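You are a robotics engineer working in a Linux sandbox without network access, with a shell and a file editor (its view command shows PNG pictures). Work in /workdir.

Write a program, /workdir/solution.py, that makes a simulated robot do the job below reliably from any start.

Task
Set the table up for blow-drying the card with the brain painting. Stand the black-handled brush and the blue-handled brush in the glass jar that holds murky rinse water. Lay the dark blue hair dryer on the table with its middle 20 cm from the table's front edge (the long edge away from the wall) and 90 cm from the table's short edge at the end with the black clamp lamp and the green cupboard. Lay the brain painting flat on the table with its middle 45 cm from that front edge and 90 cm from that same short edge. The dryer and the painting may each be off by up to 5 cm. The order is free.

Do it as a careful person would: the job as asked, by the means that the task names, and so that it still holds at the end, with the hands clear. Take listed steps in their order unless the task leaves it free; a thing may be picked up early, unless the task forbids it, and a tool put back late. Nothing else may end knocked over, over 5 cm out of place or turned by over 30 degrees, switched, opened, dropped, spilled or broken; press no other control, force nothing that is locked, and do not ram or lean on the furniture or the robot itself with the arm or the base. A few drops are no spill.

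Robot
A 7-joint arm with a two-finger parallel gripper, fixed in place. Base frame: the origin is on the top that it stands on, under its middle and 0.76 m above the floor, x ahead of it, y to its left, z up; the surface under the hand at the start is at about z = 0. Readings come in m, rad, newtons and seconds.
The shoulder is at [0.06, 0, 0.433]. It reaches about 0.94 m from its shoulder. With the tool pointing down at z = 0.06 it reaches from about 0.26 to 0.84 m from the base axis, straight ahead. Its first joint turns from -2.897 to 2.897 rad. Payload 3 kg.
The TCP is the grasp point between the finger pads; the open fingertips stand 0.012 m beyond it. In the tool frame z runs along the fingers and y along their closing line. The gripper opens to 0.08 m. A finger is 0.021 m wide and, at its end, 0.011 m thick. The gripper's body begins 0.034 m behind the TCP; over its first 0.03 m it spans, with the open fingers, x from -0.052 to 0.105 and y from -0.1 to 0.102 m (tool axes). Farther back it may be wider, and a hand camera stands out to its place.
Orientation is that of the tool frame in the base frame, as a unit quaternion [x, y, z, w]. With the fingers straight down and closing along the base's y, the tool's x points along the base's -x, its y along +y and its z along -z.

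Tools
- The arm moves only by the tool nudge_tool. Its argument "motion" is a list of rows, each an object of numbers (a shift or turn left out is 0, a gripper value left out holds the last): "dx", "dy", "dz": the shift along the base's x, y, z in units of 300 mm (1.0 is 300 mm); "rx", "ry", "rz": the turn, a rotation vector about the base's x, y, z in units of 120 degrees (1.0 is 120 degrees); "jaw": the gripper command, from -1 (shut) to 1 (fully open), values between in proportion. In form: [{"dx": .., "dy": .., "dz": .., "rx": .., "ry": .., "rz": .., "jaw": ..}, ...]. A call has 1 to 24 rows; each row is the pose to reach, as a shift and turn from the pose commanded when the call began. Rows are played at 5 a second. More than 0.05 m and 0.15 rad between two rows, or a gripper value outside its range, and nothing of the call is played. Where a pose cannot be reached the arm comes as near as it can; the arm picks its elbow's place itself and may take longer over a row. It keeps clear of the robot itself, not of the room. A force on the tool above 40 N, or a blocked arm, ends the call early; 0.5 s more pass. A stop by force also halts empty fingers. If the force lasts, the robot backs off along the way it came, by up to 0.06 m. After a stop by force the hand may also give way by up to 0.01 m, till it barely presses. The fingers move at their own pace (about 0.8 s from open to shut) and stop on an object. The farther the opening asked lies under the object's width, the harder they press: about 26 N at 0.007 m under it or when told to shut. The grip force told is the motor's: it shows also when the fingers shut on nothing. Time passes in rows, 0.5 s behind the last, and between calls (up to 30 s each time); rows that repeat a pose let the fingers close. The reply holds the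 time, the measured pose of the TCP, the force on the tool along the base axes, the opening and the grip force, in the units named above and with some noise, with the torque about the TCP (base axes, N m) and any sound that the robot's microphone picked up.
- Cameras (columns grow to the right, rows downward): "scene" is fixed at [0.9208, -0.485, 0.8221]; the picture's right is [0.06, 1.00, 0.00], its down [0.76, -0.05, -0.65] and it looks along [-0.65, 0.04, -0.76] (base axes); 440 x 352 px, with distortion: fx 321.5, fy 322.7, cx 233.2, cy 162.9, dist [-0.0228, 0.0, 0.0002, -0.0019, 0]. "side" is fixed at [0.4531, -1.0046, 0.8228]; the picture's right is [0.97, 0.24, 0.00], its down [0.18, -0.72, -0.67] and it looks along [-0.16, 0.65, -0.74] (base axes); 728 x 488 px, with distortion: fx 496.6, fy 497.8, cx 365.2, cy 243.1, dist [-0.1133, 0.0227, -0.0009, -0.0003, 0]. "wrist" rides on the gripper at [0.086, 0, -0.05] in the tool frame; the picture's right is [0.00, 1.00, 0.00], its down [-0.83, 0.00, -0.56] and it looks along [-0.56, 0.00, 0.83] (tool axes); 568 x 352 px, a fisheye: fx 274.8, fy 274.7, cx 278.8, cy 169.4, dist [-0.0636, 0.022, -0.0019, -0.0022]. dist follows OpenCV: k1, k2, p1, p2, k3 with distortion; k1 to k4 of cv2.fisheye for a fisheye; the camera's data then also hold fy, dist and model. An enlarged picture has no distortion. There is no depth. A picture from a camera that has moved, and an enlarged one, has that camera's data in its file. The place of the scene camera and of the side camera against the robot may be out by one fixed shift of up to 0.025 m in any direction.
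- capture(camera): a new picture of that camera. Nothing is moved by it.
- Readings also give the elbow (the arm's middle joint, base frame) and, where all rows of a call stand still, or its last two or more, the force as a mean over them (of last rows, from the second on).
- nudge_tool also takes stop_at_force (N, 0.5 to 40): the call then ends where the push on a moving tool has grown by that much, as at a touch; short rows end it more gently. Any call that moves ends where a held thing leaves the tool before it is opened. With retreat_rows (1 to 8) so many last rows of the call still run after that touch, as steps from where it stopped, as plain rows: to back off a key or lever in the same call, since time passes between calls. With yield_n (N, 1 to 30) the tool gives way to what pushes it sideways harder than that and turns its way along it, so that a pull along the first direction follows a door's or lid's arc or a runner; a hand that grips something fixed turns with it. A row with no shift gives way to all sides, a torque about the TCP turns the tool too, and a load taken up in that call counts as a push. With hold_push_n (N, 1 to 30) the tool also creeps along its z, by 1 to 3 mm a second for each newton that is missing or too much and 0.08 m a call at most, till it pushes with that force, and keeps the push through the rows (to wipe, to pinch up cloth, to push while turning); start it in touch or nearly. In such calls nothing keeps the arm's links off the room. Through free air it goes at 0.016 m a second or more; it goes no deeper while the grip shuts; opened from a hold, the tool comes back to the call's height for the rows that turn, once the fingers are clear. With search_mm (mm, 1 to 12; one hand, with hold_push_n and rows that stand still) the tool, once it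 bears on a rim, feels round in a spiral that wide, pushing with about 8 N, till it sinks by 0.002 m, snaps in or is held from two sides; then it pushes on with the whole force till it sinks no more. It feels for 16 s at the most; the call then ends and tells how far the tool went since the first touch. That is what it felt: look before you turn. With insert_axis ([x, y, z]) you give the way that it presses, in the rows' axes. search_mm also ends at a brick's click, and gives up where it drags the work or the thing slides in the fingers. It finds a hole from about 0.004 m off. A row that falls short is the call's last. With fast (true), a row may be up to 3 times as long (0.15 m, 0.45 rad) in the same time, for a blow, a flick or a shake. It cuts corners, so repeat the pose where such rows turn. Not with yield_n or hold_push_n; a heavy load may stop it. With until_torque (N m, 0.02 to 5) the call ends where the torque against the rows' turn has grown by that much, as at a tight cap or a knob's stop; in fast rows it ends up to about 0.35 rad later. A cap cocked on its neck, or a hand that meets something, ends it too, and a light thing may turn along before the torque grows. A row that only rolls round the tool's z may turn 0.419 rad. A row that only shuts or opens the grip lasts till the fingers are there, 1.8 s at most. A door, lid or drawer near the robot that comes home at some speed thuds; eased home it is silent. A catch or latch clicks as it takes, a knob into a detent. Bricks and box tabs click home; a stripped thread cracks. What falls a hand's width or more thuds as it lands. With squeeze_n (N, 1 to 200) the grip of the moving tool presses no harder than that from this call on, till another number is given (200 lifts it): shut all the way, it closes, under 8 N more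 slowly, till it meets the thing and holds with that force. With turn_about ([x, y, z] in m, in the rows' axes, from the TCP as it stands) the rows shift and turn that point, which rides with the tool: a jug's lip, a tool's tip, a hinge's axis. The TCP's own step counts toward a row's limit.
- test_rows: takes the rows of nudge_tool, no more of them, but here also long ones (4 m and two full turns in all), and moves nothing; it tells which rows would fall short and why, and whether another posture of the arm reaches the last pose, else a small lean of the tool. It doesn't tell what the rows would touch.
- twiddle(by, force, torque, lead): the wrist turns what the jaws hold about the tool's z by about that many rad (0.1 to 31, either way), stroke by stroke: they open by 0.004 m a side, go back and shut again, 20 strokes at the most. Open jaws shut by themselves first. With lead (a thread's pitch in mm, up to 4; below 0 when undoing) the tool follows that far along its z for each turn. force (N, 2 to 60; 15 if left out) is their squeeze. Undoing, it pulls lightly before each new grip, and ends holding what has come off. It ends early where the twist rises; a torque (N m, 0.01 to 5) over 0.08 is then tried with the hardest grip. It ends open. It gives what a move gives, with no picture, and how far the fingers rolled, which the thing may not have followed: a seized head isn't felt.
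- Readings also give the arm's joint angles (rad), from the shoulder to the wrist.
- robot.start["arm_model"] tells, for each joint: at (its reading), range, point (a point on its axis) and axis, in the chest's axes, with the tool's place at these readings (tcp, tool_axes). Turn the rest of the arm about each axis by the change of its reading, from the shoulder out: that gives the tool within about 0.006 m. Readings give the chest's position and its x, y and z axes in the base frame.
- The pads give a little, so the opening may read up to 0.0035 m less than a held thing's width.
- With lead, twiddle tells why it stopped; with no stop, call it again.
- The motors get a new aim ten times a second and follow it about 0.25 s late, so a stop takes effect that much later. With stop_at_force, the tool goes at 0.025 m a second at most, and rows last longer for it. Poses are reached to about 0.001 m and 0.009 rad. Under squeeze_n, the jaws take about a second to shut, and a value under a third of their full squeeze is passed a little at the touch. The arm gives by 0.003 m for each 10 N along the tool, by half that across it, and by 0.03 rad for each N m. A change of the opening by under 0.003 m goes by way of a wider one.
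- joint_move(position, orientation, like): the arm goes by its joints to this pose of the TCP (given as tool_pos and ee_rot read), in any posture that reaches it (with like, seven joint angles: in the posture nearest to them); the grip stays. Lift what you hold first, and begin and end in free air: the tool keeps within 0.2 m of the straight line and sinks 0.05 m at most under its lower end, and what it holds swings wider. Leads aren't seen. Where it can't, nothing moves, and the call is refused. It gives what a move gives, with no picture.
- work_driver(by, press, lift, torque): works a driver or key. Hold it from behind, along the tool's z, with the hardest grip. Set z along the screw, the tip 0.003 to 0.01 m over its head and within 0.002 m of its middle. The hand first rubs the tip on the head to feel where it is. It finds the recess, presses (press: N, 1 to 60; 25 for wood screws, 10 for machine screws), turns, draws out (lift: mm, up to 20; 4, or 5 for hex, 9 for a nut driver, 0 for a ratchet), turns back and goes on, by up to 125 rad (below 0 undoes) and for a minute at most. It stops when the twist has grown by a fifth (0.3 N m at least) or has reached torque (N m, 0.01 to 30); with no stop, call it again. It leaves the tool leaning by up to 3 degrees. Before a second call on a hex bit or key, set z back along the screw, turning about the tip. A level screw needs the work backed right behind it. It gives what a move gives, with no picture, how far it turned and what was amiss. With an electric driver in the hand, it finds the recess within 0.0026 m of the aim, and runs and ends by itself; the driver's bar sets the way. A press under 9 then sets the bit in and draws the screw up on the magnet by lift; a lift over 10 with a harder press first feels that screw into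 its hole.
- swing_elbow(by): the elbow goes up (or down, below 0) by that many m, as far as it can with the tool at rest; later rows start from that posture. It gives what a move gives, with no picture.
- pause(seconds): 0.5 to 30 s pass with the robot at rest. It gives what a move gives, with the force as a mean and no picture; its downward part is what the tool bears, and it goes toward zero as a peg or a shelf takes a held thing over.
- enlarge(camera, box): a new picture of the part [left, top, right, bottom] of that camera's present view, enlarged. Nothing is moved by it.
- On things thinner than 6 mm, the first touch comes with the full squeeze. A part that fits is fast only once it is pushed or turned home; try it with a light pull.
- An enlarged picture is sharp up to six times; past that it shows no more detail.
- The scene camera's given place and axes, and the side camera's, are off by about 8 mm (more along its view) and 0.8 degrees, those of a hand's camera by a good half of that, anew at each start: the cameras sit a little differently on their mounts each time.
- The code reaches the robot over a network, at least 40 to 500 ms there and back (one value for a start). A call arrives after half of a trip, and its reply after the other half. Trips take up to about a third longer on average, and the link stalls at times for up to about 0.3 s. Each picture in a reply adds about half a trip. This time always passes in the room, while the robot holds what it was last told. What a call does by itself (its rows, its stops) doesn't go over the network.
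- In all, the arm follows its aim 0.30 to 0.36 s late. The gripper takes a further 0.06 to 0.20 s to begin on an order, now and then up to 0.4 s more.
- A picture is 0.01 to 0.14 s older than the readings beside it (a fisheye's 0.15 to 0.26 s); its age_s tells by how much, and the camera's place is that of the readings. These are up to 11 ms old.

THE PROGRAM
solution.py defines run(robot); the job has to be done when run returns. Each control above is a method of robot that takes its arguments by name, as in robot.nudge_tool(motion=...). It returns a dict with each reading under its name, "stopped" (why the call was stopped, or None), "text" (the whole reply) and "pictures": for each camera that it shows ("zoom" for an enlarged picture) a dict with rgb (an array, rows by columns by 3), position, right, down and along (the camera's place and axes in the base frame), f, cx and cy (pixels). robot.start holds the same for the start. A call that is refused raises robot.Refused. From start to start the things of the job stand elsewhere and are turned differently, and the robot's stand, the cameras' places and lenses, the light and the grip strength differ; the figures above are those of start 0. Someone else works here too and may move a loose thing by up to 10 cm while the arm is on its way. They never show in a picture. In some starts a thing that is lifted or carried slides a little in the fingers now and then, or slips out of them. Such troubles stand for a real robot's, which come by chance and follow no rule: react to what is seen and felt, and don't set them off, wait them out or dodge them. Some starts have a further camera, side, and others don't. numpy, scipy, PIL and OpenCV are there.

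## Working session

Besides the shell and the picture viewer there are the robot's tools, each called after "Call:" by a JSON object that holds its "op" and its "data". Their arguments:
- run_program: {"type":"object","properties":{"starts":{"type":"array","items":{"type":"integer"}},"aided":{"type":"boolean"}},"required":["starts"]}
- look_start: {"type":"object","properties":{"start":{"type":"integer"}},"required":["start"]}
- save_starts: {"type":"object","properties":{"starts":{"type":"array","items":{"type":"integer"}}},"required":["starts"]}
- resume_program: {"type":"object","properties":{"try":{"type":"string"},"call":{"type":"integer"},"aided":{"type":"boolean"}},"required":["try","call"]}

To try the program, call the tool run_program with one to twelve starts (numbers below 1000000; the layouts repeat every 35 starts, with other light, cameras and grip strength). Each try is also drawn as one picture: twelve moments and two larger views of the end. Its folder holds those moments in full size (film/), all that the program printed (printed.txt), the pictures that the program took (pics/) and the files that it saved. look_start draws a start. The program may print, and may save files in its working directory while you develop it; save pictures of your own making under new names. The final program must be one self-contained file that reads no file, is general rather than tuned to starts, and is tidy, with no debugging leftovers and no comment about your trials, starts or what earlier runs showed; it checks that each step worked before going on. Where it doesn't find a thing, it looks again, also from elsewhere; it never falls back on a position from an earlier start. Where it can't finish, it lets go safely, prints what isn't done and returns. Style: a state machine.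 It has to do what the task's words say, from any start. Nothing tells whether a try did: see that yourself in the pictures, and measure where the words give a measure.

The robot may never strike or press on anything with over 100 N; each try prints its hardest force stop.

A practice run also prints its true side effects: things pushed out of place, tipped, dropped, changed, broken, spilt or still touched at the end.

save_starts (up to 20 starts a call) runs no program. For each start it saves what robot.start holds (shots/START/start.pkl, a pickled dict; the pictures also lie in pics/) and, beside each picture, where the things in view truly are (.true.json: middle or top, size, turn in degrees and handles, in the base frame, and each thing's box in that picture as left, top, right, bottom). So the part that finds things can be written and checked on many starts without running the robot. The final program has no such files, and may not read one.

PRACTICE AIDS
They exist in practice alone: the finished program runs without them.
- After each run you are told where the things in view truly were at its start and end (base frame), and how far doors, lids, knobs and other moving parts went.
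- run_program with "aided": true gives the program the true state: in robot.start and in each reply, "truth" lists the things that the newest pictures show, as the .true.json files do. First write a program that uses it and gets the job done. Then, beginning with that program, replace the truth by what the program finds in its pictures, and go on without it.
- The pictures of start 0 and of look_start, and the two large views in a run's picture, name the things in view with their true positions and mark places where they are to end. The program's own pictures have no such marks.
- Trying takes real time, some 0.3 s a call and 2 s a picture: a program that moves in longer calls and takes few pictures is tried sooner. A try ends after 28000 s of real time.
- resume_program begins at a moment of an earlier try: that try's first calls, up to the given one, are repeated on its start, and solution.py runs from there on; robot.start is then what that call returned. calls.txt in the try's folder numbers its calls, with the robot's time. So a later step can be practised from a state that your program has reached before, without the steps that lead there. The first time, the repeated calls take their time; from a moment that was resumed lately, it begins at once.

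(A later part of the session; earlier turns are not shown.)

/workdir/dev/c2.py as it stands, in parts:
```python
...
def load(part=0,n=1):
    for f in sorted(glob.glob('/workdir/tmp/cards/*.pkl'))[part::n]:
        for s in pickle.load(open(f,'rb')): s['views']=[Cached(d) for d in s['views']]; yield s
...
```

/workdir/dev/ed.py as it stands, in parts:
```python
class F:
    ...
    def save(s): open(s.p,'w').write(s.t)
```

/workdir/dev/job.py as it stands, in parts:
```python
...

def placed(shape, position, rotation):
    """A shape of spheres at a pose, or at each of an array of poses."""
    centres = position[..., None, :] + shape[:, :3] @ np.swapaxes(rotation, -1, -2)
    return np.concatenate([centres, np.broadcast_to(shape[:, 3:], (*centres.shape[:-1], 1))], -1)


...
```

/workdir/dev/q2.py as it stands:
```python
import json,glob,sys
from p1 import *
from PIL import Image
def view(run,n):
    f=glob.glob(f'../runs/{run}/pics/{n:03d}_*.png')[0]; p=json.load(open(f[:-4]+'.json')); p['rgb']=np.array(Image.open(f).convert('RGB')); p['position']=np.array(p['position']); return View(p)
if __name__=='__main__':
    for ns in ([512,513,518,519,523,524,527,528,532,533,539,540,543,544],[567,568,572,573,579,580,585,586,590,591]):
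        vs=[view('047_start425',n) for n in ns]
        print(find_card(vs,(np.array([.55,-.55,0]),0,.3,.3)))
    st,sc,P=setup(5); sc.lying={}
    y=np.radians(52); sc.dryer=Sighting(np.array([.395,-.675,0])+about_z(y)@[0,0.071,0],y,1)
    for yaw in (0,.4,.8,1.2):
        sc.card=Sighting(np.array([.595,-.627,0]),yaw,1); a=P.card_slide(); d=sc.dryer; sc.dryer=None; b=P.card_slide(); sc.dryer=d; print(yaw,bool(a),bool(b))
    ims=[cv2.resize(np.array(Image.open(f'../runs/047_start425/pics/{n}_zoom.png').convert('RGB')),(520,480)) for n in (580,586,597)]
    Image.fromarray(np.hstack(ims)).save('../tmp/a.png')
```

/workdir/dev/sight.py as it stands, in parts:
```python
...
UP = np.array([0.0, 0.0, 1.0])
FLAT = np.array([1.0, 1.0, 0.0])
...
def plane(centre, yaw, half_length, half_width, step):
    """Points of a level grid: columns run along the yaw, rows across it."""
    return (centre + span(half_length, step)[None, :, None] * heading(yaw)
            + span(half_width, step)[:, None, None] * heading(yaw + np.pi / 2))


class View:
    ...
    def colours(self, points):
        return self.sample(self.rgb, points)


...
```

View /workdir/tmp/a.png

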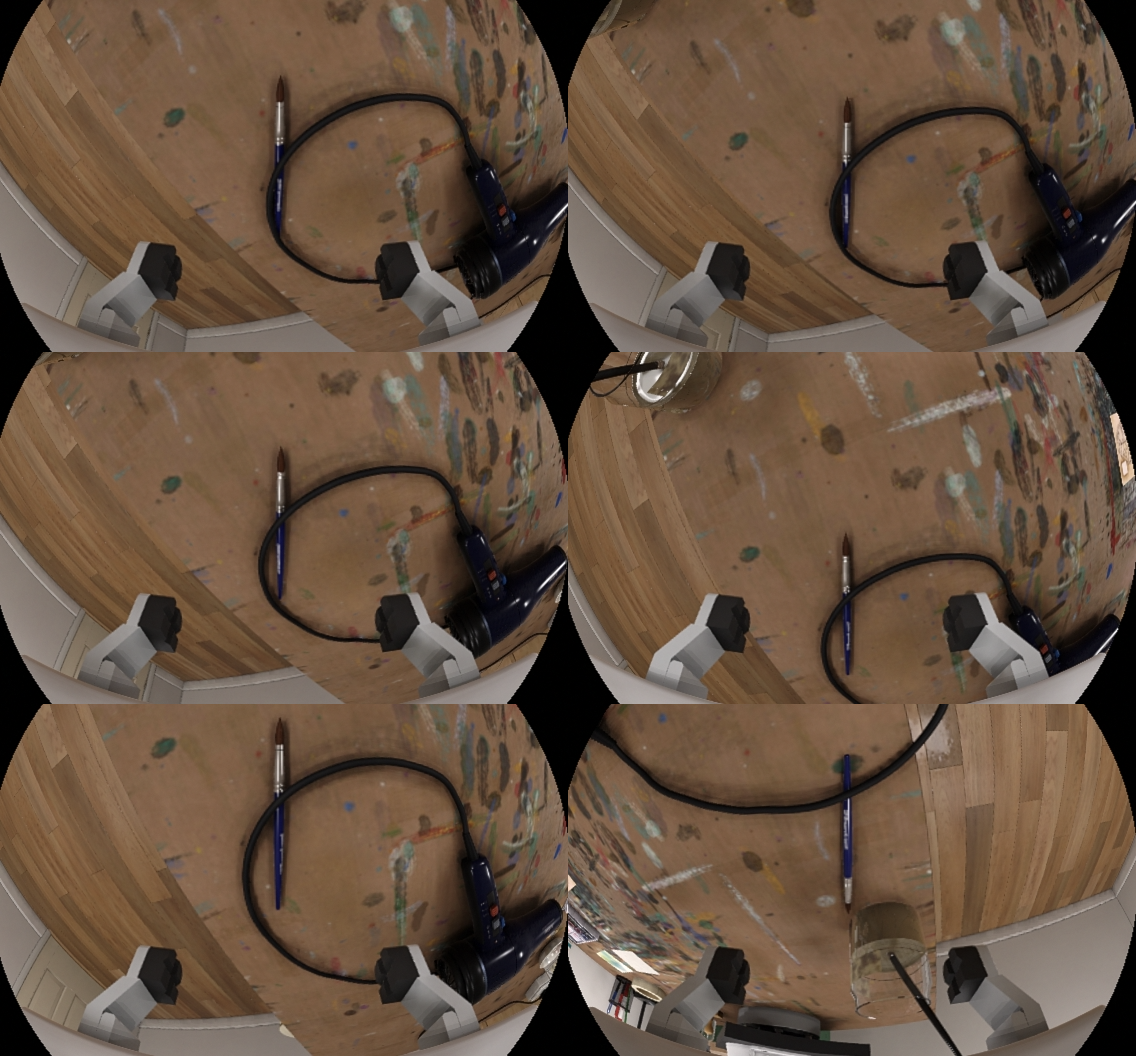

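Call:
{"op": "run_program", "data": {"starts": [481,517,483,484,520,486,487,488,524,490,491,493]}}

```text
start 481: the program ran to its end; ended at 415 s after 247 calls; force stops 0; side effects: none; picture: runs/068_start481/film.png
truly, at the start (base frame, m): flat brush middle [0.296, 0.206, 0.004], turned 158.0 degrees; rinse water jar middle [0.33, -0.015, 0.053], turned 71.0 degrees; round brush middle [0.569, 0.124, 0.004], turned -98.0 degrees; hair dryer middle [0.624, 0.433, 0.046], turned 79.0 degrees; work table front strip top [0.513, 0.124, 0.0], turned 45.0 degrees; brain painting middle [0.179, 0.412, 0.001]; paint-stained table middle top [0.226, 0.297, 0.0], turned 45.0 degrees
truly, at the end (base frame, m): flat brush middle [0.312, -0.013, 0.087], turned -34.0 degrees; rinse water jar middle [0.33, -0.015, 0.053], turned 71.0 degrees; round brush middle [0.314, -0.004, 0.082], turned -29.0 degrees; hair dryer middle [0.536, 0.25, 0.046], turned 113.0 degrees; work table front strip top [0.513, 0.124, 0.0], turned 45.0 degrees; brain painting middle [0.348, 0.427, 0.001]; paint-stained table middle top [0.226, 0.297, 0.0], turned 45.0 degrees; dryer filter lid middle [0.426, 0.326, 0.047], turned to -0.0 degrees (shut 0.0, open 110.0); dryer speed switch middle [0.526, 0.305, 0.045], slid to -0.0 (shut 0.0, open 0.016)
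truly, parts that move: cool shot button slides from 0 (shut) to 4 (open) mm: -0 at the start, -0 to -0 on the way, -0 at the end; dryer speed switch slides from 0 (shut) to 16 (open) mm: -0 at the start, -0 to -0 on the way, -0 at the end; dryer heat switch slides from 0 (shut) to 16 (open) mm: 16 at the start, 16 to 16 on the way, 16 at the end; dryer filter lid turns from 0 (shut) to 110 (open) degrees: -0 at the start, -0 to -0 on the way, -0 at the end; white lamp head turns from -25 (shut) to 40 (open) degrees: -0 at the start, -0 to -0 on the way, -0 at the end; black lamp head turns from -25 (shut) to 40 (open) degrees: -0 at the start, -0 to -0 on the way, -0 at the end
Done.

start 517: the program ran to its end; ended at 926 s after 554 calls; force stops 0; side effects: none; picture: runs/068_start517/film.png
truly, at the start (base frame, m): flat brush middle [0.4, -0.339, 0.004], turned -158.0 degrees; rinse water jar middle [0.088, -0.549, 0.053], turned -173.0 degrees; round brush middle [0.228, -0.665, 0.004], turned 101.0 degrees; hair dryer middle [0.627, -0.506, 0.046], turned 128.0 degrees; work table front strip top [0.265, -0.654, 0.0], turned -45.0 degrees; brain painting middle [0.553, -0.32, 0.001]; paint-stained table middle top [0.438, -0.368, 0.0], turned -45.0 degrees; white lamp head middle [0.846, -0.311, 0.442], turned to -0.0 degrees (shut -25.0, open 40.0); black lamp head middle [0.442, -0.039, 0.422], turned to -0.0 degrees (shut -25.0, open 40.0); bottle cap middle [0.781, -0.067, 0.099], turned -44.0 degrees; bottle cap middle [0.728, -0.014, 0.099], turned -30.0 degrees; viridian paint pan middle [0.623, -0.228, 0.008], turned -43.0 degrees; turquoise paint pan middle [0.647, -0.202, 0.008], turned -43.0 degrees; olive green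 paint pan middle [0.641, -0.245, 0.008], turned -43.0 degrees; lime green paint pan middle [0.665, -0.219, 0.008], turned -43.0 degrees; yellow ochre paint pan middle [0.659, -0.262, 0.008], turned -43.0 degrees
truly, at the end (base frame, m): flat brush middle [0.093, -0.564, 0.087], turned 95.0 degrees; rinse water jar middle [0.088, -0.549, 0.053], turned -173.0 degrees; round brush middle [0.065, -0.548, 0.085], turned 2.0 degrees; hair dryer middle [0.404, -0.665, 0.046], turned 76.0 degrees; work table front strip top [0.265, -0.654, 0.0], turned -45.0 degrees; brain painting middle [0.568, -0.494, 0.001]; paint-stained table middle top [0.438, -0.368, 0.0], turned -45.0 degrees; dryer filter lid middle [0.361, -0.539, 0.047], turned to -0.0 degrees (shut 0.0, open 110.0); cool shot button middle [0.399, -0.631, 0.031], slid to -0.0 (shut 0.0, open 0.004); dryer speed switch middle [0.429, -0.615, 0.045], slid to -0.0 (shut 0.0, open 0.016); dryer heat switch middle [0.449, -0.616, 0.041], slid to 0.016 (shut 0.0, open 0.016)
truly, parts that move: white lamp head turns from -25 (shut) to 40 (open) degrees: -0 at the start, -0 to -0 on the way, -0 at the end; black lamp head turns from -25 (shut) to 40 (open) degrees: -0 at the start, -0 to -0 on the way, -0 at the end; dryer heat switch slides from 0 (shut) to 16 (open) mm: 16 at the start, 16 to 16 on the way, 16 at the end; dryer speed switch slides from 0 (shut) to 16 (open) mm: -0 at the start, -0 to -0 on the way, -0 at the end; dryer filter lid turns from 0 (shut) to 110 (open) degrees: -0 at the start, -0 to -0 on the way, -0 at the end; cool shot button slides from 0 (shut) to 4 (open) mm: -0 at the start, -0 to -0 on the way, -0 at the end
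GRASP_BRUSH: the fingers have not closed on the blue-handled brush
GRASP_DRYER: a motion ended early (stopped in row 7: the held thing left the tool; the commanded pose is now the measured one)
GRASP_DRYER: the fingers have not closed on the dryer's waist
GRASP_DRYER: the fingers have not closed on the dryer's waist
Done.

start 483: the program ran to its end; ended at 540 s after 313 calls; force stops 0; side effects: none; picture: runs/068_start483/film.png
truly, at the start (base frame, m): flat brush middle [0.25, -0.405, 0.004], turned 106.0 degrees; rinse water jar middle [-0.009, -0.426, 0.053], turned -6.0 degrees; round brush middle [0.181, -0.597, 0.004], turned -128.0 degrees; hair dryer middle [0.58, -0.512, 0.046], turned 122.0 degrees; work table front strip top [0.265, -0.654, 0.0], turned -45.0 degrees; brain painting middle [0.553, -0.32, 0.001]; paint-stained table middle top [0.439, -0.368, 0.0], turned -45.0 degrees
truly, at the end (base frame, m): flat brush middle [0.004, -0.436, 0.087], turned 127.0 degrees; rinse water jar middle [-0.009, -0.426, 0.053], turned -6.0 degrees; round brush middle [-0.019, -0.435, 0.078], turned 28.0 degrees; hair dryer middle [0.396, -0.681, 0.046], turned 52.0 degrees; work table front strip top [0.265, -0.654, 0.0], turned -45.0 degrees; brain painting middle [0.57, -0.501, 0.001]; paint-stained table middle top [0.439, -0.368, 0.0], turned -45.0 degrees
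truly, parts that move: dryer filter lid turns from 0 (shut) to 110 (open) degrees: -0 at the start, -0 to -0 on the way, -0 at the end; dryer speed switch slides from 0 (shut) to 16 (open) mm: -0 at the start, -0 to -0 on the way, -0 at the end; cool shot button slides from 0 (shut) to 4 (open) mm: -0 at the start, -0 to -0 on the way, -0 at the end; dryer heat switch slides from 0 (shut) to 16 (open) mm: 16 at the start, 16 to 16 on the way, 16 at the end; black lamp head turns from -25 (shut) to 40 (open) degrees: -0 at the start, -0 to -0 on the way, -0 at the end; white lamp head turns from -25 (shut) to 40 (open) degrees: -0 at the start, -0 to -0 on the way, -0 at the end
Done.

start 484: the program ran to its end; ended at 521 s after 319 calls; force stops 0; side effects: none; picture: runs/068_start484/film.png
truly, at the start (base frame, m): flat brush middle [0.329, -0.443, 0.004], turned -48.0 degrees; rinse water jar middle [0.141, -0.472, 0.053], turned -104.0 degrees; round brush middle [0.25, -0.767, 0.004], turned -18.0 degrees; hair dryer middle [0.586, -0.486, 0.046], turned -48.0 degrees; work table front strip top [0.265, -0.654, 0.0], turned -45.0 degrees; brain painting middle [0.553, -0.32, 0.001]; paint-stained table middle top [0.439, -0.368, 0.0], turned -45.0 degrees; black lamp head middle [0.442, -0.039, 0.422], turned to -0.0 degrees (shut -25.0, open 40.0); sap green paint pan middle [0.552, -0.161, 0.008], turned -43.0 degrees; white lamp head middle [0.846, -0.311, 0.442], turned to -0.0 degrees (shut -25.0, open 40.0); burnt sienna paint pan middle [0.57, -0.178, 0.008], turned -43.0 degrees; violet paint pan middle [0.534, -0.144, 0.008], turned -43.0 degrees; lamp black paint pan middle [0.588, -0.195, 0.008], turned -43.0 degrees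; speckled paint box middle [0.561, -0.165, 0.009], turned -43.0 degrees; indigo paint pan middle [0.516, -0.128, 0.008], turned -43.0 degrees; crimson paint pan middle [0.576, -0.135, 0.008], turned -43.0 degrees
truly, at the end (base frame, m): flat brush middle [0.154, -0.46, 0.087], turned -118.0 degrees; rinse water jar middle [0.141, -0.472, 0.053], turned -104.0 degrees; round brush middle [0.148, -0.455, 0.082], turned -116.0 degrees; hair dryer middle [0.388, -0.68, 0.046], turned 21.0 degrees; work table front strip top [0.265, -0.654, 0.0], turned -45.0 degrees; brain painting middle [0.562, -0.5, 0.001]; paint-stained table middle top [0.439, -0.368, 0.0], turned -45.0 degrees; dryer filter lid middle [0.469, -0.574, 0.047], turned to -0.0 degrees (shut 0.0, open 110.0); cool shot button middle [0.413, -0.657, 0.031], slid to -0.0 (shut 0.0, open 0.004); dryer speed switch middle [0.444, -0.673, 0.045], slid to -0.0 (shut 0.0, open 0.016)
truly, parts that move: black lamp head turns from -25 (shut) to 40 (open) degrees: -0 at the start, -0 to -0 on the way, -0 at the end; white lamp head turns from -25 (shut) to 40 (open) degrees: -0 at the start, -0 to -0 on the way, -0 at the end; dryer speed switch slides from 0 (shut) to 16 (open) mm: -0 at the start, -0 to -0 on the way, -0 at the end; dryer heat switch slides from 0 (shut) to 16 (open) mm: 16 at the start, 16 to 16 on the way, 16 at the end; cool shot button slides from 0 (shut) to 4 (open) mm: -0 at the start, -0 to -0 on the way, -0 at the end; dryer filter lid turns from 0 (shut) to 110 (open) degrees: -0 at the start, -0 to -0 on the way, -0 at the end
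AIM_BRUSH: a motion ended early (the held thing left the tool; the commanded pose is now the measured one)
Done.

start 520: the program ran to its end; ended at 528 s after 320 calls; force stops 0; side effects: none; picture: runs/068_start520/film.png
truly, at the start (base frame, m): flat brush middle [0.349, -0.446, 0.004], turned -96.0 degrees; rinse water jar middle [0.154, -0.593, 0.053], turned -98.0 degrees; round brush middle [0.322, -0.776, 0.004], turned -161.0 degrees; hair dryer middle [0.572, -0.546, 0.046], turned 47.0 degrees; work table front strip top [0.265, -0.654, 0.0], turned -45.0 degrees; brain painting middle [0.553, -0.32, 0.001]; paint-stained table middle top [0.438, -0.368, 0.0], turned -45.0 degrees; black lamp head middle [0.442, -0.039, 0.422], turned to -0.0 degrees (shut -25.0, open 40.0); bottle cap middle [0.728, -0.014, 0.099], turned -30.0 degrees; bottle cap middle [0.781, -0.067, 0.099], turned -44.0 degrees; white lamp head middle [0.846, -0.311, 0.442], turned to -0.0 degrees (shut -25.0, open 40.0); bottle cap middle [0.675, 0.039, 0.099], turned -30.0 degrees; black paint bottle middle [0.728, -0.014, 0.052], turned -30.0 degrees; red oxide paint bottle middle [0.781, -0.067, 0.052], turned -44.0 degrees; speckled paint box lid middle [0.636, -0.083, 0.009], turned to 180.0 degrees (shut 0.0, open 180.0); grey paint pan middle [0.612, -0.169, 0.008], turned -43.0 degrees
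truly, at the end (base frame, m): flat brush middle [0.163, -0.606, 0.086], turned 119.0 degrees; rinse water jar middle [0.154, -0.593, 0.053], turned -98.0 degrees; round brush middle [0.155, -0.61, 0.08], turned 128.0 degrees; hair dryer middle [0.393, -0.678, 0.046], turned 37.0 degrees; work table front strip top [0.265, -0.654, 0.0], turned -45.0 degrees; brain painting middle [0.569, -0.49, 0.001]; paint-stained table middle top [0.438, -0.368, 0.0], turned -45.0 degrees; cool shot button middle [0.411, -0.649, 0.031], slid to -0.0 (shut 0.0, open 0.004); dryer filter lid middle [0.441, -0.554, 0.047], turned to -0.0 degrees (shut 0.0, open 110.0); dryer speed switch middle [0.445, -0.656, 0.045], slid to -0.0 (shut 0.0, open 0.016); dryer heat switch middle [0.46, -0.669, 0.041], slid to 0.016 (shut 0.0, open 0.016)
truly, parts that move: black lamp head turns from -25 (shut) to 40 (open) degrees: -0 at the start, -0 to -0 on the way, -0 at the end; white lamp head turns from -25 (shut) to 40 (open) degrees: -0 at the start, -0 to -0 on the way, -0 at the end; speckled paint box lid turns from 0 (shut) to 180 (open) degrees: 180 at the start, 180 to 180 on the way, 180 at the end; cool shot button slides from 0 (shut) to 4 (open) mm: -0 at the start, -0 to -0 on the way, -0 at the end; dryer speed switch slides from 0 (shut) to 16 (open) mm: -0 at the start, -0 to -0 on the way, -0 at the end; dryer filter lid turns from 0 (shut) to 110 (open) degrees: -0 at the start, -0 to -0 on the way, -0 at the end; dryer heat switch slides from 0 (shut) to 16 (open) mm: 16 at the start, 16 to 16 on the way, 16 at the end
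Done.

start 486: the program ran to its end; ended at 952 s after 548 calls; force stops 0; side effects: none; picture: runs/068_start486/film.png
truly, at the start (base frame, m): flat brush middle [0.281, -0.43, 0.004], turned -163.0 degrees; rinse water jar middle [0.073, -0.337, 0.053], turned -86.0 degrees; round brush middle [0.385, -0.725, 0.004], turned 31.0 degrees; hair dryer middle [0.606, -0.546, 0.046], turned -37.0 degrees; work table front strip top [0.265, -0.654, 0.0], turned -45.0 degrees; brain painting middle [0.553, -0.32, 0.001]; paint-stained table middle top [0.438, -0.368, 0.0], turned -45.0 degrees
truly, at the end (base frame, m): flat brush middle [0.078, -0.322, 0.086], turned -115.0 degrees; rinse water jar middle [0.073, -0.337, 0.053], turned -86.0 degrees; round brush middle [0.088, -0.326, 0.082], turned -112.0 degrees; hair dryer middle [0.396, -0.682, 0.046], turned 7.0 degrees; work table front strip top [0.265, -0.654, 0.0], turned -45.0 degrees; brain painting middle [0.569, -0.493, 0.001]; paint-stained table middle top [0.438, -0.368, 0.0], turned -45.0 degrees
truly, parts that move: black lamp head turns from -25 (shut) to 40 (open) degrees: -0 at the start, -0 to -0 on the way, -0 at the end; cool shot button slides from 0 (shut) to 4 (open) mm: -0 at the start, -0 to -0 on the way, -0 at the end; dryer speed switch slides from 0 (shut) to 16 (open) mm: -0 at the start, -0 to -0 on the way, -0 at the end; dryer heat switch slides from 0 (shut) to 16 (open) mm: 16 at the start, 16 to 16 on the way, 16 at the end; dryer filter lid turns from 0 (shut) to 110 (open) degrees: -0 at the start, -0 to -0 on the way, -0 at the end; white lamp head turns from -25 (shut) to 40 (open) degrees: -0 at the start, -0 to -0 on the way, -0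 at the end
STAND_BRUSH: the black-handled brush is not seen standing in the jar
AIM_BRUSH: a motion ended early (the held thing left the tool; the commanded pose is now the measured one)
GRASP_BRUSH: a motion ended early (stopped in row 9: the held thing left the tool; the commanded pose is now the measured one)
GRASP_DRYER: a motion ended early (stopped in row 7: the held thing left the tool; the commanded pose is now the measured one)
Done.

start 487: the program ran to its end; ended at 506 s after 328 calls; force stops 0; side effects: none; picture: runs/068_start487/film.png
truly, at the start (base frame, m): flat brush middle [0.294, -0.333, 0.004], turned -13.0 degrees; rinse water jar middle [0.012, -0.523, 0.053], turned 155.0 degrees; round brush middle [0.184, -0.67, 0.004], turned -84.0 degrees; hair dryer middle [0.529, -0.579, 0.046], turned 64.0 degrees; work table front strip top [0.265, -0.654, 0.0], turned -45.0 degrees; brain painting middle [0.553, -0.32, 0.001]; paint-stained table middle top [0.439, -0.368, 0.0], turned -45.0 degrees
truly, at the end (base frame, m): flat brush middle [0.028, -0.515, 0.088], turned -125.0 degrees; rinse water jar middle [0.012, -0.523, 0.053], turned 155.0 degrees; round brush middle [0.023, -0.508, 0.082], turned -128.0 degrees; hair dryer middle [0.389, -0.68, 0.046], turned 8.0 degrees; work table front strip top [0.265, -0.654, 0.0], turned -45.0 degrees; brain painting middle [0.568, -0.494, 0.001]; paint-stained table middle top [0.439, -0.368, 0.0], turned -45.0 degrees
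truly, parts that move: dryer filter lid turns from 0 (shut) to 110 (open) degrees: -0 at the start, -0 to -0 on the way, -0 at the end; cool shot button slides from 0 (shut) to 4 (open) mm: -0 at the start, -0 to -0 on the way, -0 at the end; dryer speed switch slides from 0 (shut) to 16 (open) mm: -0 at the start, -0 to -0 on the way, -0 at the end; dryer heat switch slides from 0 (shut) to 16 (open) mm: 16 at the start, 16 to 16 on the way, 16 at the end; black lamp head turns from -25 (shut) to 40 (open) degrees: -0 at the start, -0 to -0 on the way, -0 at the end
GRASP_BRUSH: the fingers have not closed on the blue-handled brush
Done.

start 488: the program ran to its end; ended at 506 s after 317 calls; force stops 0; side effects: none; picture: runs/068_start488/film.png
truly, at the start (base frame, m): flat brush middle [0.246, -0.379, 0.004], turned 21.0 degrees; rinse water jar middle [0.019, -0.444, 0.053], turned 163.0 degrees; round brush middle [0.238, -0.645, 0.004], turned 103.0 degrees; hair dryer middle [0.525, -0.51, 0.046], turned 84.0 degrees; work table front strip top [0.265, -0.654, 0.0], turned -45.0 degrees; brain painting middle [0.553, -0.32, 0.001]; paint-stained table middle top [0.439, -0.368, 0.0], turned -45.0 degrees; dryer filter lid middle [0.466, -0.39, 0.047], turned to -0.0 degrees (shut 0.0, open 110.0); cool shot button middle [0.516, -0.477, 0.031], slid to -0.0 (shut 0.0, open 0.004)
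truly, at the end (base frame, m): flat brush middle [0.034, -0.437, 0.086], turned -134.0 degrees; rinse water jar middle [0.019, -0.444, 0.053], turned 163.0 degrees; round brush middle [0.024, -0.436, 0.076], turned -134.0 degrees; hair dryer middle [0.413, -0.662, 0.046], turned 71.0 degrees; work table front strip top [0.265, -0.654, 0.0], turned -45.0 degrees; brain painting middle [0.571, -0.492, 0.001]; paint-stained table middle top [0.439, -0.368, 0.0], turned -45.0 degrees; dryer filter lid middle [0.382, -0.533, 0.047], turned to -0.0 degrees (shut 0.0, open 110.0)
truly, parts that move: dryer filter lid turns from 0 (shut) to 110 (open) degrees: -0 at the start, -0 to -0 on the way, -0 at the end; cool shot button slides from 0 (shut) to 4 (open) mm: -0 at the start, -0 to -0 on the way, -0 at the end; dryer speed switch slides from 0 (shut) to 16 (open) mm: -0 at the start, -0 to -0 on the way, -0 at the end; dryer heat switch slides from 0 (shut) to 16 (open) mm: 16 at the start, 16 to 16 on the way, 16 at the end; white lamp head turns from -25 (shut) to 40 (open) degrees: -0 at the start, -0 to -0 on the way, -0 at the end; black lamp head turns from -25 (shut) to 40 (open) degrees: -0 at the start, -0 to -0 on the way, -0 at the end
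Done.

start 524: the program ran to its end; ended at 539 s after 325 calls; force stops 0; side effects: none; picture: runs/068_start524/film.png
truly, at the start (base frame, m): flat brush middle [0.357, -0.459, 0.004], turned -126.0 degrees; rinse water jar middle [0.02, -0.338, 0.053], turned 105.0 degrees; round brush middle [0.111, -0.479, 0.004], turned 24.0 degrees; hair dryer middle [0.656, -0.53, 0.046], turned 45.0 degrees; work table front strip top [0.265, -0.654, 0.0], turned -45.0 degrees; brain painting middle [0.553, -0.32, 0.001]; paint-stained table middle top [0.439, -0.368, 0.0], turned -45.0 degrees
truly, at the end (base frame, m): flat brush middle [0.027, -0.322, 0.087], turned -137.0 degrees; rinse water jar middle [0.02, -0.338, 0.053], turned 105.0 degrees; round brush middle [0.034, -0.326, 0.082], turned -136.0 degrees; hair dryer middle [0.395, -0.675, 0.046], turned 51.0 degrees; work table front strip top [0.265, -0.654, 0.0], turned -45.0 degrees; brain painting middle [0.566, -0.497, 0.001]; paint-stained table middle top [0.439, -0.368, 0.0], turned -45.0 degrees
truly, parts that move: black lamp head turns from -25 (shut) to 40 (open) degrees: -0 at the start, -0 to -0 on the way, -0 at the end; dryer filter lid turns from 0 (shut) to 110 (open) degrees: -0 at the start, -0 to -0 on the way, -0 at the end; cool shot button slides from 0 (shut) to 4 (open) mm: -0 at the start, -0 to -0 on the way, -0 at the end; dryer speed switch slides from 0 (shut) to 16 (open) mm: -0 at the start, -0 to -0 on the way, -0 at the end; dryer heat switch slides from 0 (shut) to 16 (open) mm: 16 at the start, 16 to 16 on the way, 16 at the end; white lamp head turns from -25 (shut) to 40 (open) degrees: -0 at the start, -0 to -0 on the way, -0 at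 the end
GRASP_BRUSH: a motion ended early (stopped in row 9: the held thing left the tool; the commanded pose is now the measured one)
Done.

start 490: the program ran to its end; ended at 560 s after 320 calls; force stops 0; side effects: none; picture: runs/068_start490/film.png
truly, at the start (base frame, m): flat brush middle [0.368, -0.551, 0.004], turned -45.0 degrees; rinse water jar middle [0.14, -0.452, 0.053], turned -116.0 degrees; round brush middle [0.256, -0.674, 0.004], turned 161.0 degrees; hair dryer middle [0.492, -0.438, 0.046], turned 66.0 degrees; work table front strip top [0.265, -0.654, 0.0], turned -45.0 degrees; brain painting middle [0.553, -0.32, 0.001]; black lamp head middle [0.442, -0.039, 0.422], turned to -0.0 degrees (shut -25.0, open 40.0); dryer filter lid middle [0.472, -0.306, 0.047], turned to -0.0 degrees (shut 0.0, open 110.0); blank card middle [0.392, -0.074, 0.0]; indigo paint pan middle [0.516, -0.128, 0.008], turned -43.0 degrees; violet paint pan middle [0.534, -0.144, 0.008], turned -43.0 degrees; sap green paint pan middle [0.552, -0.161, 0.008], turned -43.0 degrees; cobalt blue paint pan middle [0.54, -0.102, 0.008], turned -43.0 degrees; speckled paint box middle [0.561, -0.165, 0.009], turned -43.0 degrees; magenta paint pan middle [0.558, -0.118, 0.008], turned -43.0 degrees; burnt sienna paint pan middle [0.57, -0.178, 0.008], turned -43.0 degrees
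truly, at the end (base frame, m): flat brush middle [0.165, -0.461, 0.096], turned 135.0 degrees; rinse water jar middle [0.14, -0.452, 0.053], turned -116.0 degrees; round brush middle [0.155, -0.465, 0.083], turned 143.0 degrees; hair dryer middle [0.406, -0.672, 0.046], turned 62.0 degrees; work table front strip top [0.265, -0.654, 0.0], turned -45.0 degrees; brain painting middle [0.571, -0.486, 0.001]; paint-stained table middle top [0.439, -0.368, 0.0], turned -45.0 degrees; dryer filter lid middle [0.397, -0.54, 0.047], turned to -0.0 degrees (shut 0.0, open 110.0); cool shot button middle [0.41, -0.639, 0.031], slid to -0.0 (shut 0.0, open 0.004); dryer speed switch middle [0.443, -0.631, 0.045], slid to -0.0 (shut 0.0, open 0.016); dryer heat switch middle [0.463, -0.637, 0.041], slid to 0.016 (shut 0.0, open 0.016)
truly, parts that move: black lamp head turns from -25 (shut) to 40 (open) degrees: -0 at the start, -0 to -0 on the way, -0 at the end; dryer filter lid turns from 0 (shut) to 110 (open) degrees: -0 at the start, -0 to -0 on the way, -0 at the end; dryer speed switch slides from 0 (shut) to 16 (open) mm: -0 at the start, -0 to -0 on the way, -0 at the end; cool shot button slides from 0 (shut) to 4 (open) mm: -0 at the start, -0 to -0 on the way, -0 at the end; dryer heat switch slides from 0 (shut) to 16 (open) mm: 16 at the start, 16 to 16 on the way, 16 at the end; white lamp head turns from -25 (shut) to 40 (open) degrees: -0 at the start, -0 to -0 on the way, -0 at the end
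Done.

start 491: the program ran to its end; ended at 471 s after 258 calls; force stops 0; side effects: none; picture: runs/068_start491/film.png
truly, at the start (base frame, m): flat brush middle [0.261, -0.404, 0.004], turned -92.0 degrees; rinse water jar middle [0.016, -0.469, 0.053], turned -43.0 degrees; round brush middle [0.198, -0.628, 0.004], turned -36.0 degrees; hair dryer middle [0.52, -0.44, 0.046], turned 133.0 degrees; work table front strip top [0.265, -0.654, 0.0], turned -45.0 degrees; brain painting middle [0.553, -0.32, 0.001]; paint-stained table middle top [0.438, -0.368, 0.0], turned -45.0 degrees; dryer filter lid middle [0.392, -0.407, 0.047], turned to -0.0 degrees (shut 0.0, open 110.0)
truly, at the end (base frame, m): flat brush middle [0.034, -0.463, 0.087], turned 170.0 degrees; rinse water jar middle [0.016, -0.469, 0.053], turned -43.0 degrees; round brush middle [0.026, -0.47, 0.076], turned 174.0 degrees; hair dryer middle [0.398, -0.675, 0.046], turned 53.0 degrees; work table front strip top [0.265, -0.654, 0.0], turned -45.0 degrees; brain painting middle [0.568, -0.491, 0.001]; paint-stained table middle top [0.438, -0.368, 0.0], turned -45.0 degrees
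truly, parts that move: dryer filter lid turns from 0 (shut) to 110 (open) degrees: -0 at the start, -0 to -0 on the way, -0 at the end; dryer speed switch slides from 0 (shut) to 16 (open) mm: -0 at the start, -0 to -0 on the way, -0 at the end; dryer heat switch slides from 0 (shut) to 16 (open) mm: 16 at the start, 16 to 16 on the way, 16 at the end; cool shot button slides from 0 (shut) to 4 (open) mm: -0 at the start, -0 to -0 on the way, -0 at the end; white lamp head turns from -25 (shut) to 40 (open) degrees: -0 at the start, -0 to -0 on the way, -0 at the end; black lamp head turns from -25 (shut) to 40 (open) degrees: -0 at the start, -0 to -0 on the way, -0 at the end
Done.

start 493: the program ran to its end; ended at 1228 s after 692 calls; force stops 0; side effects: none; picture: runs/068_start493/film.png
truly, at the start (base frame, m): flat brush middle [0.343, -0.337, 0.004], turned 119.0 degrees; rinse water jar middle [0.027, -0.511, 0.053], turned -161.0 degrees; round brush middle [0.248, -0.673, 0.004], turned 106.0 degrees; hair dryer middle [0.553, -0.605, 0.046], turned -130.0 degrees; work table front strip top [0.265, -0.654, 0.0], turned -45.0 degrees; brain painting middle [0.553, -0.32, 0.001]; paint-stained table middle top [0.439, -0.368, 0.0], turned -45.0 degrees; white lamp head middle [0.846, -0.311, 0.442], turned to -0.0 degrees (shut -25.0, open 40.0); black lamp head middle [0.442, -0.039, 0.422], turned to -0.0 degrees (shut -25.0, open 40.0); bottle cap middle [0.781, -0.067, 0.099], turned -44.0 degrees; bottle cap middle [0.728, -0.014, 0.099], turned -30.0 degrees; viridian paint pan middle [0.623, -0.228, 0.008], turned -43.0 degrees; olive green paint pan middle [0.641, -0.244, 0.008], turned -43.0 degrees; turquoise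 paint pan middle [0.648, -0.202, 0.008], turned -43.0 degrees; lime green paint pan middle [0.666, -0.219, 0.008], turned -43.0 degrees; yellow ochre paint pan middle [0.659, -0.261, 0.008], turned -43.0 degrees
truly, at the end (base frame, m): flat brush middle [0.016, -0.524, 0.086], turned 37.0 degrees; rinse water jar middle [0.027, -0.511, 0.053], turned -161.0 degrees; round brush middle [0.04, -0.513, 0.077], turned 124.0 degrees; hair dryer middle [0.391, -0.684, 0.046], turned 17.0 degrees; work table front strip top [0.265, -0.654, 0.0], turned -45.0 degrees; brain painting middle [0.572, -0.495, 0.001]; paint-stained table middle top [0.439, -0.368, 0.0], turned -45.0 degrees
truly, parts that move: white lamp head turns from -25 (shut) to 40 (open) degrees: -0 at the start, -0 to -0 on the way, -0 at the end; black lamp head turns from -25 (shut) to 40 (open) degrees: -0 at the start, -0 to -0 on the way, -0 at the end; dryer heat switch slides from 0 (shut) to 16 (open) mm: 16 at the start, 16 to 16 on the way, 16 at the end; dryer speed switch slides from 0 (shut) to 16 (open) mm: -0 at the start, -0 to -0 on the way, -0 at the end; cool shot button slides from 0 (shut) to 4 (open) mm: -0 at the start, -0 to -0 on the way, -0 at the end; dryer filter lid turns from 0 (shut) to 110 (open) degrees: -0 at the start, -0 to -0 on the way, -0 at the end
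AIM_BRUSH: a motion ended early (the held thing left the tool; the commanded pose is now the measured one)
GRASP_BRUSH: a motion ended early (stopped in row 9: the held thing left the tool; the commanded pose is now the measured one)
FETCH_BRUSH: the hand has stopped short of its aim
FETCH_BRUSH: the hand has stopped short of its aim
Done.
```

```bash
cd /workdir/dev; grep -n "FERRULE\|^BRUSHES\|class Brush" -A1 sight.py | head -50; cat > u7.py <<'E'
from q2 import *
import job as J
rows=[]
for run,ns in (('067_start458',(278,345,416,473,534,598,664,731,800,862)),('068_start493',None)):
    fs=sorted(glob.glob(f'../runs/{run}/pics/*_wrist.json'),key=lambda f:int(f.split('/')[-1].split('_')[0]))
    if ns is None:
        ns=[int(f.split('/')[-1].split('_')[0]) for f in fs if json.load(open(f))['position'][2]<0.3][3:8]
    for n in ns:
        v=view(run,n); p=json.load(open(glob.glob(f'../runs/{run}/pics/{n:03d}_*.json')[0]))
        M=np.array([p['right'],p['down'],p['along']]).T
        T=np.array([[0,1,0],[-.829,0,-.559],[-.559,0,.829]]).T
        R=M@T.T; pos=np.array(p['position'])-R@J.CAMERA
        g=pos-0.13*UP-0.05*R[:,0]*FLAT
        c=np.array([0.24,-0.66,0.004]); 
        im=np.nan_to_num(v.colours(plane(c,0.,0.13,0.13,0.001))).clip(0,255).astype('u1').copy()
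        for s in (-1,1):
            pts=np.array([g+R@[x,s*y,0.012] for x,y in ((-.0105,.008),(.0105,.008),(.0105,.019),(-.0105,.019))])
            px=((pts-c)[:,:2]+0.13)/0.001
            cv2.polylines(im,[px.astype(np.int32)],True,(255,255,0),1)
        im=im[::-1].copy(); cv2.putText(im,str(n),(3,14),0,.5,(255,255,255))
        rows.append(im)
while len(rows)%5: rows.append(rows[0]*0)
Image.fromarray(np.vstack([np.hstack(rows[i:i+5]) for i in range(0,len(rows),5)])).save('../tmp/a.png')
E
python3 u7.py
```

```text
238:class Brush:
239-    """A brush's ends are measured towards its bristles, from a point of its handle just behind the ferrule."""
--
253:BRUSHES = (Brush("blue-handled brush", -0.099, 0.069, True), Brush("black-handled brush", -0.129, 0.063, False))
254:FERRULE = (0.015, 0.049)
255-BARREL_X = np.array([-0.113, -0.08, -0.05, -0.03, -0.01, 0.01, 0.03, 0.08, 0.105, 0.12])
--
303:    shaft = np.linspace(brush.butt + 0.008, FERRULE[0] - 0.003, 16)
304-    lettered = (shaft > -0.06) & (shaft < -0.015)
305:    ferrule = np.linspace(FERRULE[0] + 0.002, FERRULE[1] - 0.002, 6)
306:    bristles = np.linspace(FERRULE[1] + 0.004, brush.tip - 0.006, 2)
307-    offsets = np.array([0.004, 0.007])
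--
311:                  for end, inward in zip(FERRULE, (1, -1))]
312-        cues = ((0.55, dark.under(poses, shaft[~lettered], 0.0)),
--
356:    handle, ferrule, bristles = (np.digitize(x, (brush.butt, *FERRULE)) == part for part in (1, 2, 3))
357-
```

View /workdir/tmp/a.png

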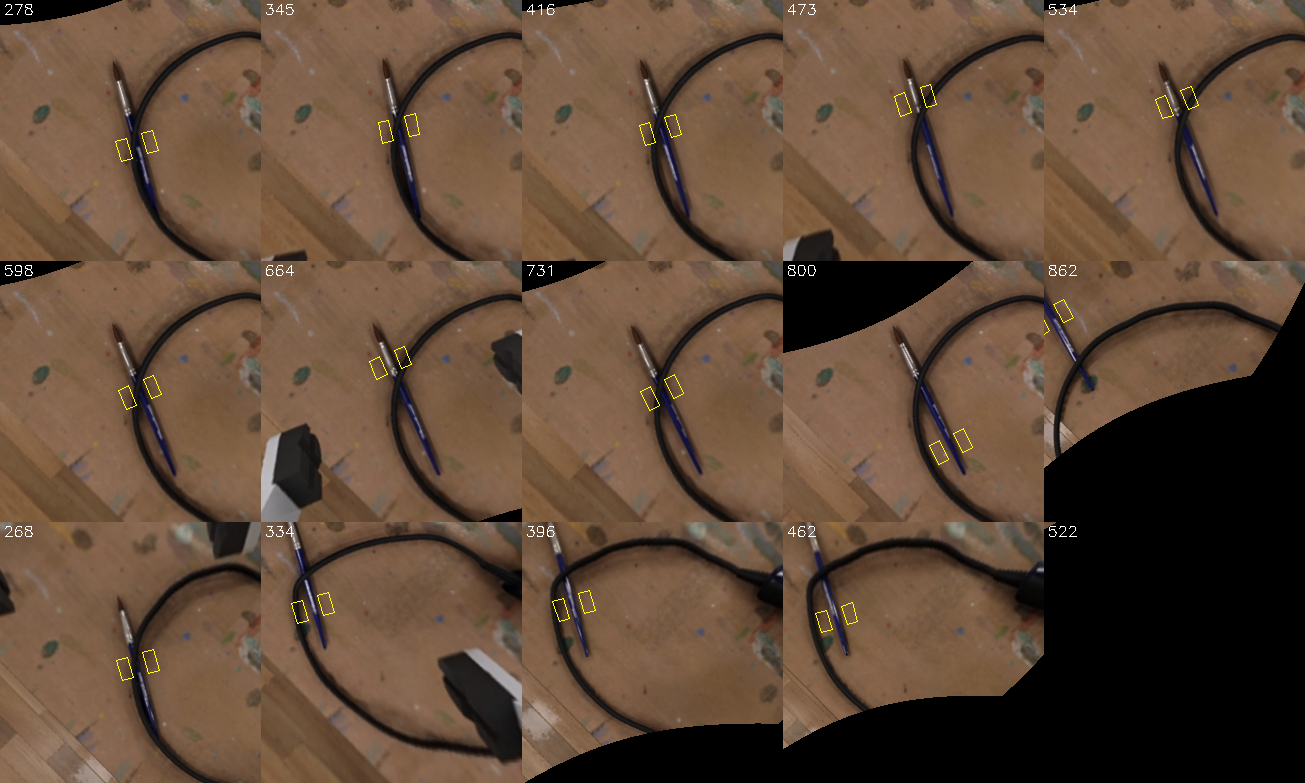

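```bash
cd /workdir/dev; grep -n "^def \|^class " sight.py; sed -n '/^def find_cord/,/^def /p' sight.py; sed -n '/^class View/,/^def /p' sight.py
```

```text
25:def heading(angle):
29:def about_z(angle):
34:def unit(vector):
38:def wrap(angle):
42:def span(half, step):
46:def plane(centre, yaw, half_length, half_width, step):
52:class View:
114:def shade(colours):
119:def smooth(image, sigma):
126:def camera_error(views, centre, trusted=()):
163:def ramp(value, zero, one):
167:def average(values, axis=-1, unseen=0.0):
173:class Chart:
209:class Sighting:
216:def best_fit(score, trials, steps):
228:def best_pose(score, seeds, yaws, shift, turn, least):
238:class Brush:
263:def lacquer(colours):
270:def navy(colours):
275:def grey(colours):
280:def metal(colours):
285:def murk(colours):
290:def thin_line(colours, depth=0.3):
296:def find_brush(views, area, brush):
329:def find_cord(views, area):
342:def on_and_beside(view, image, rows):
349:def find_held(view, grip, axes, brush, ahead):
376:def find_standing(views, jar, brush):
399:def find_dryer(views, area):
428:def find_jar(views, area, doubt=0.0):
451:def find_card(views, area):
483:def table_direction(views):
496:def find_edge(views, area, turns):
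def find_cord(views, area):
    """Points along the long, thin, black things on the table."""
    dark = Chart(area, 0.005, 0.002).paint(views, lambda colours: ramp(colours.max(-1), 75, 45))
    disc = cv2.getStructuringElement(cv2.MORPH_ELLIPSE, (9, 9))
    thin = cv2.morphologyEx(np.nan_to_num(dark.map), cv2.MORPH_TOPHAT, disc)
    ends = np.round(9 * heading(CIRCLE[:12])[:, :2]).astype(int)
    strokes = [cv2.line(np.zeros((19, 19), np.uint8), (9 + end).tolist(), (9 - end).tolist(), 1) for end in ends]
    lines = np.max([cv2.morphologyEx(thin, cv2.MORPH_OPEN, stroke) for stroke in strokes], 0) > 0.45
    _, labels, boxes, _ = cv2.connectedComponentsWithStats(cv2.dilate(lines.astype(np.uint8), np.ones((3, 3))))
    lines &= np.hypot(boxes[:, 2], boxes[:, 3])[labels] * dark.step > 0.075
    return dark.grid[::2, ::2][lines[::2, ::2]]


def on_and_beside(view, image, rows):
class View:
    """A picture, balanced on the colour of the wood, and the camera that took it."""

    def __init__(self, picture, error=np.zeros(6)):
        """The error of the camera's pose is a shift and a turn in its own axes."""
        self.lens = picture
        axes = np.array([picture[key] for key in ("right", "down", "along")], float)
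        self.place = picture["position"] + error[:3] @ axes
        self.axes = Rotation.from_rotvec(error[3:]).as_matrix() @ axes
        rgb = picture["rgb"].astype(np.float32)
        red, green, blue = np.moveaxis(rgb, -1, 0)
        wood = (red > 1.1 * green) & (green > 1.1 * blue) & (red > 50)
        gain = WOOD / np.median(rgb[wood], 0) if wood.mean() > 0.1 else 1.0
        self.rgb = (rgb * gain).astype(np.float32)

    def hide(self, points, limit=1.3):
        """Blank out the convex hull of the points."""
        pixels = self.pixels(points, limit)
        if (pixels != UNSEEN).all():
            cv2.fillConvexPoly(self.rgb, cv2.convexHull(pixels.astype(np.int32)), (np.nan,) * 3)

    def hide_own_hand(self, position, rotation, opening):
        outline = np.array([(x, opening / 2 + y, z) for x in (-0.013, 0.013) for y, z in (
            (-0.003, 0.015), (0.014, 0.015), (-0.003, -0.04), (0.03, -0.014), (0.04, -0.04))])
        palm = np.array([(x, y, z) for x in (-0.02, 0.02) for y in (0.0, 0.05, 0.11) for z in (-0.032, -0.06)])
        for part, side in itertools.product((outline, palm), (1, -1)):
            self.hide(position + (part * [1, side, 1]) @ rotation.T, limit=np.pi)

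    def hide_spheres(self, spheres):
        for centre, radius in zip(spheres[:, :3], spheres[:, 3]):
            ray = unit(centre - self.place)
            across = unit(np.cross(ray, self.axes[0]))
            self.hide(centre + radius * heading(CIRCLE) @ [across, np.cross(ray, across), ray])

    def pixels(self, points, limit=1.0):
        x, y, z = np.moveaxis((points - self.place) @ self.axes.T, -1, 0)
        lens, k = self.lens, self.lens.get("dist")
        radius = np.hypot(x, y) + 1e-9
        angle = np.arctan2(radius, z)
        if lens.get("model") == "fisheye":
            square = angle ** 2
            scale = angle * (1 + square * (k[0] + square * (k[1] + square * (k[2] + square * k[3])))) / radius
            a, b = x * scale, y * scale
        else:
            a, b = x / np.maximum(z, 0.01), y / np.maximum(z, 0.01)
            if k is not None:
                square = np.minimum(a * a + b * b, 2.0)
                scale = 1 + square * (k[0] + square * (k[1] + square * k[4]))
                a, b = (a * scale + 2 * k[2] * a * b + k[3] * (square + 2 * a * a),
                        b * scale + 2 * k[3] * a * b + k[2] * (square + 2 * b * b))
        pixels = np.stack([lens["cx"] + lens["f"] * a, lens["cy"] + lens.get("fy", lens["f"]) * b], -1)
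        pixels[angle > limit] = UNSEEN
        return pixels.astype(np.float32)

    def sample(self, image, points):
        """The values of an image, laid over the picture, at a table of points; NaN where they are not in it."""
        return cv2.remap(image, self.pixels(points), None, cv2.INTER_LINEAR, borderValue=(np.nan,) * 3)

    def colours(self, points):
        return self.sample(self.rgb, points)


def shade(colours):
```

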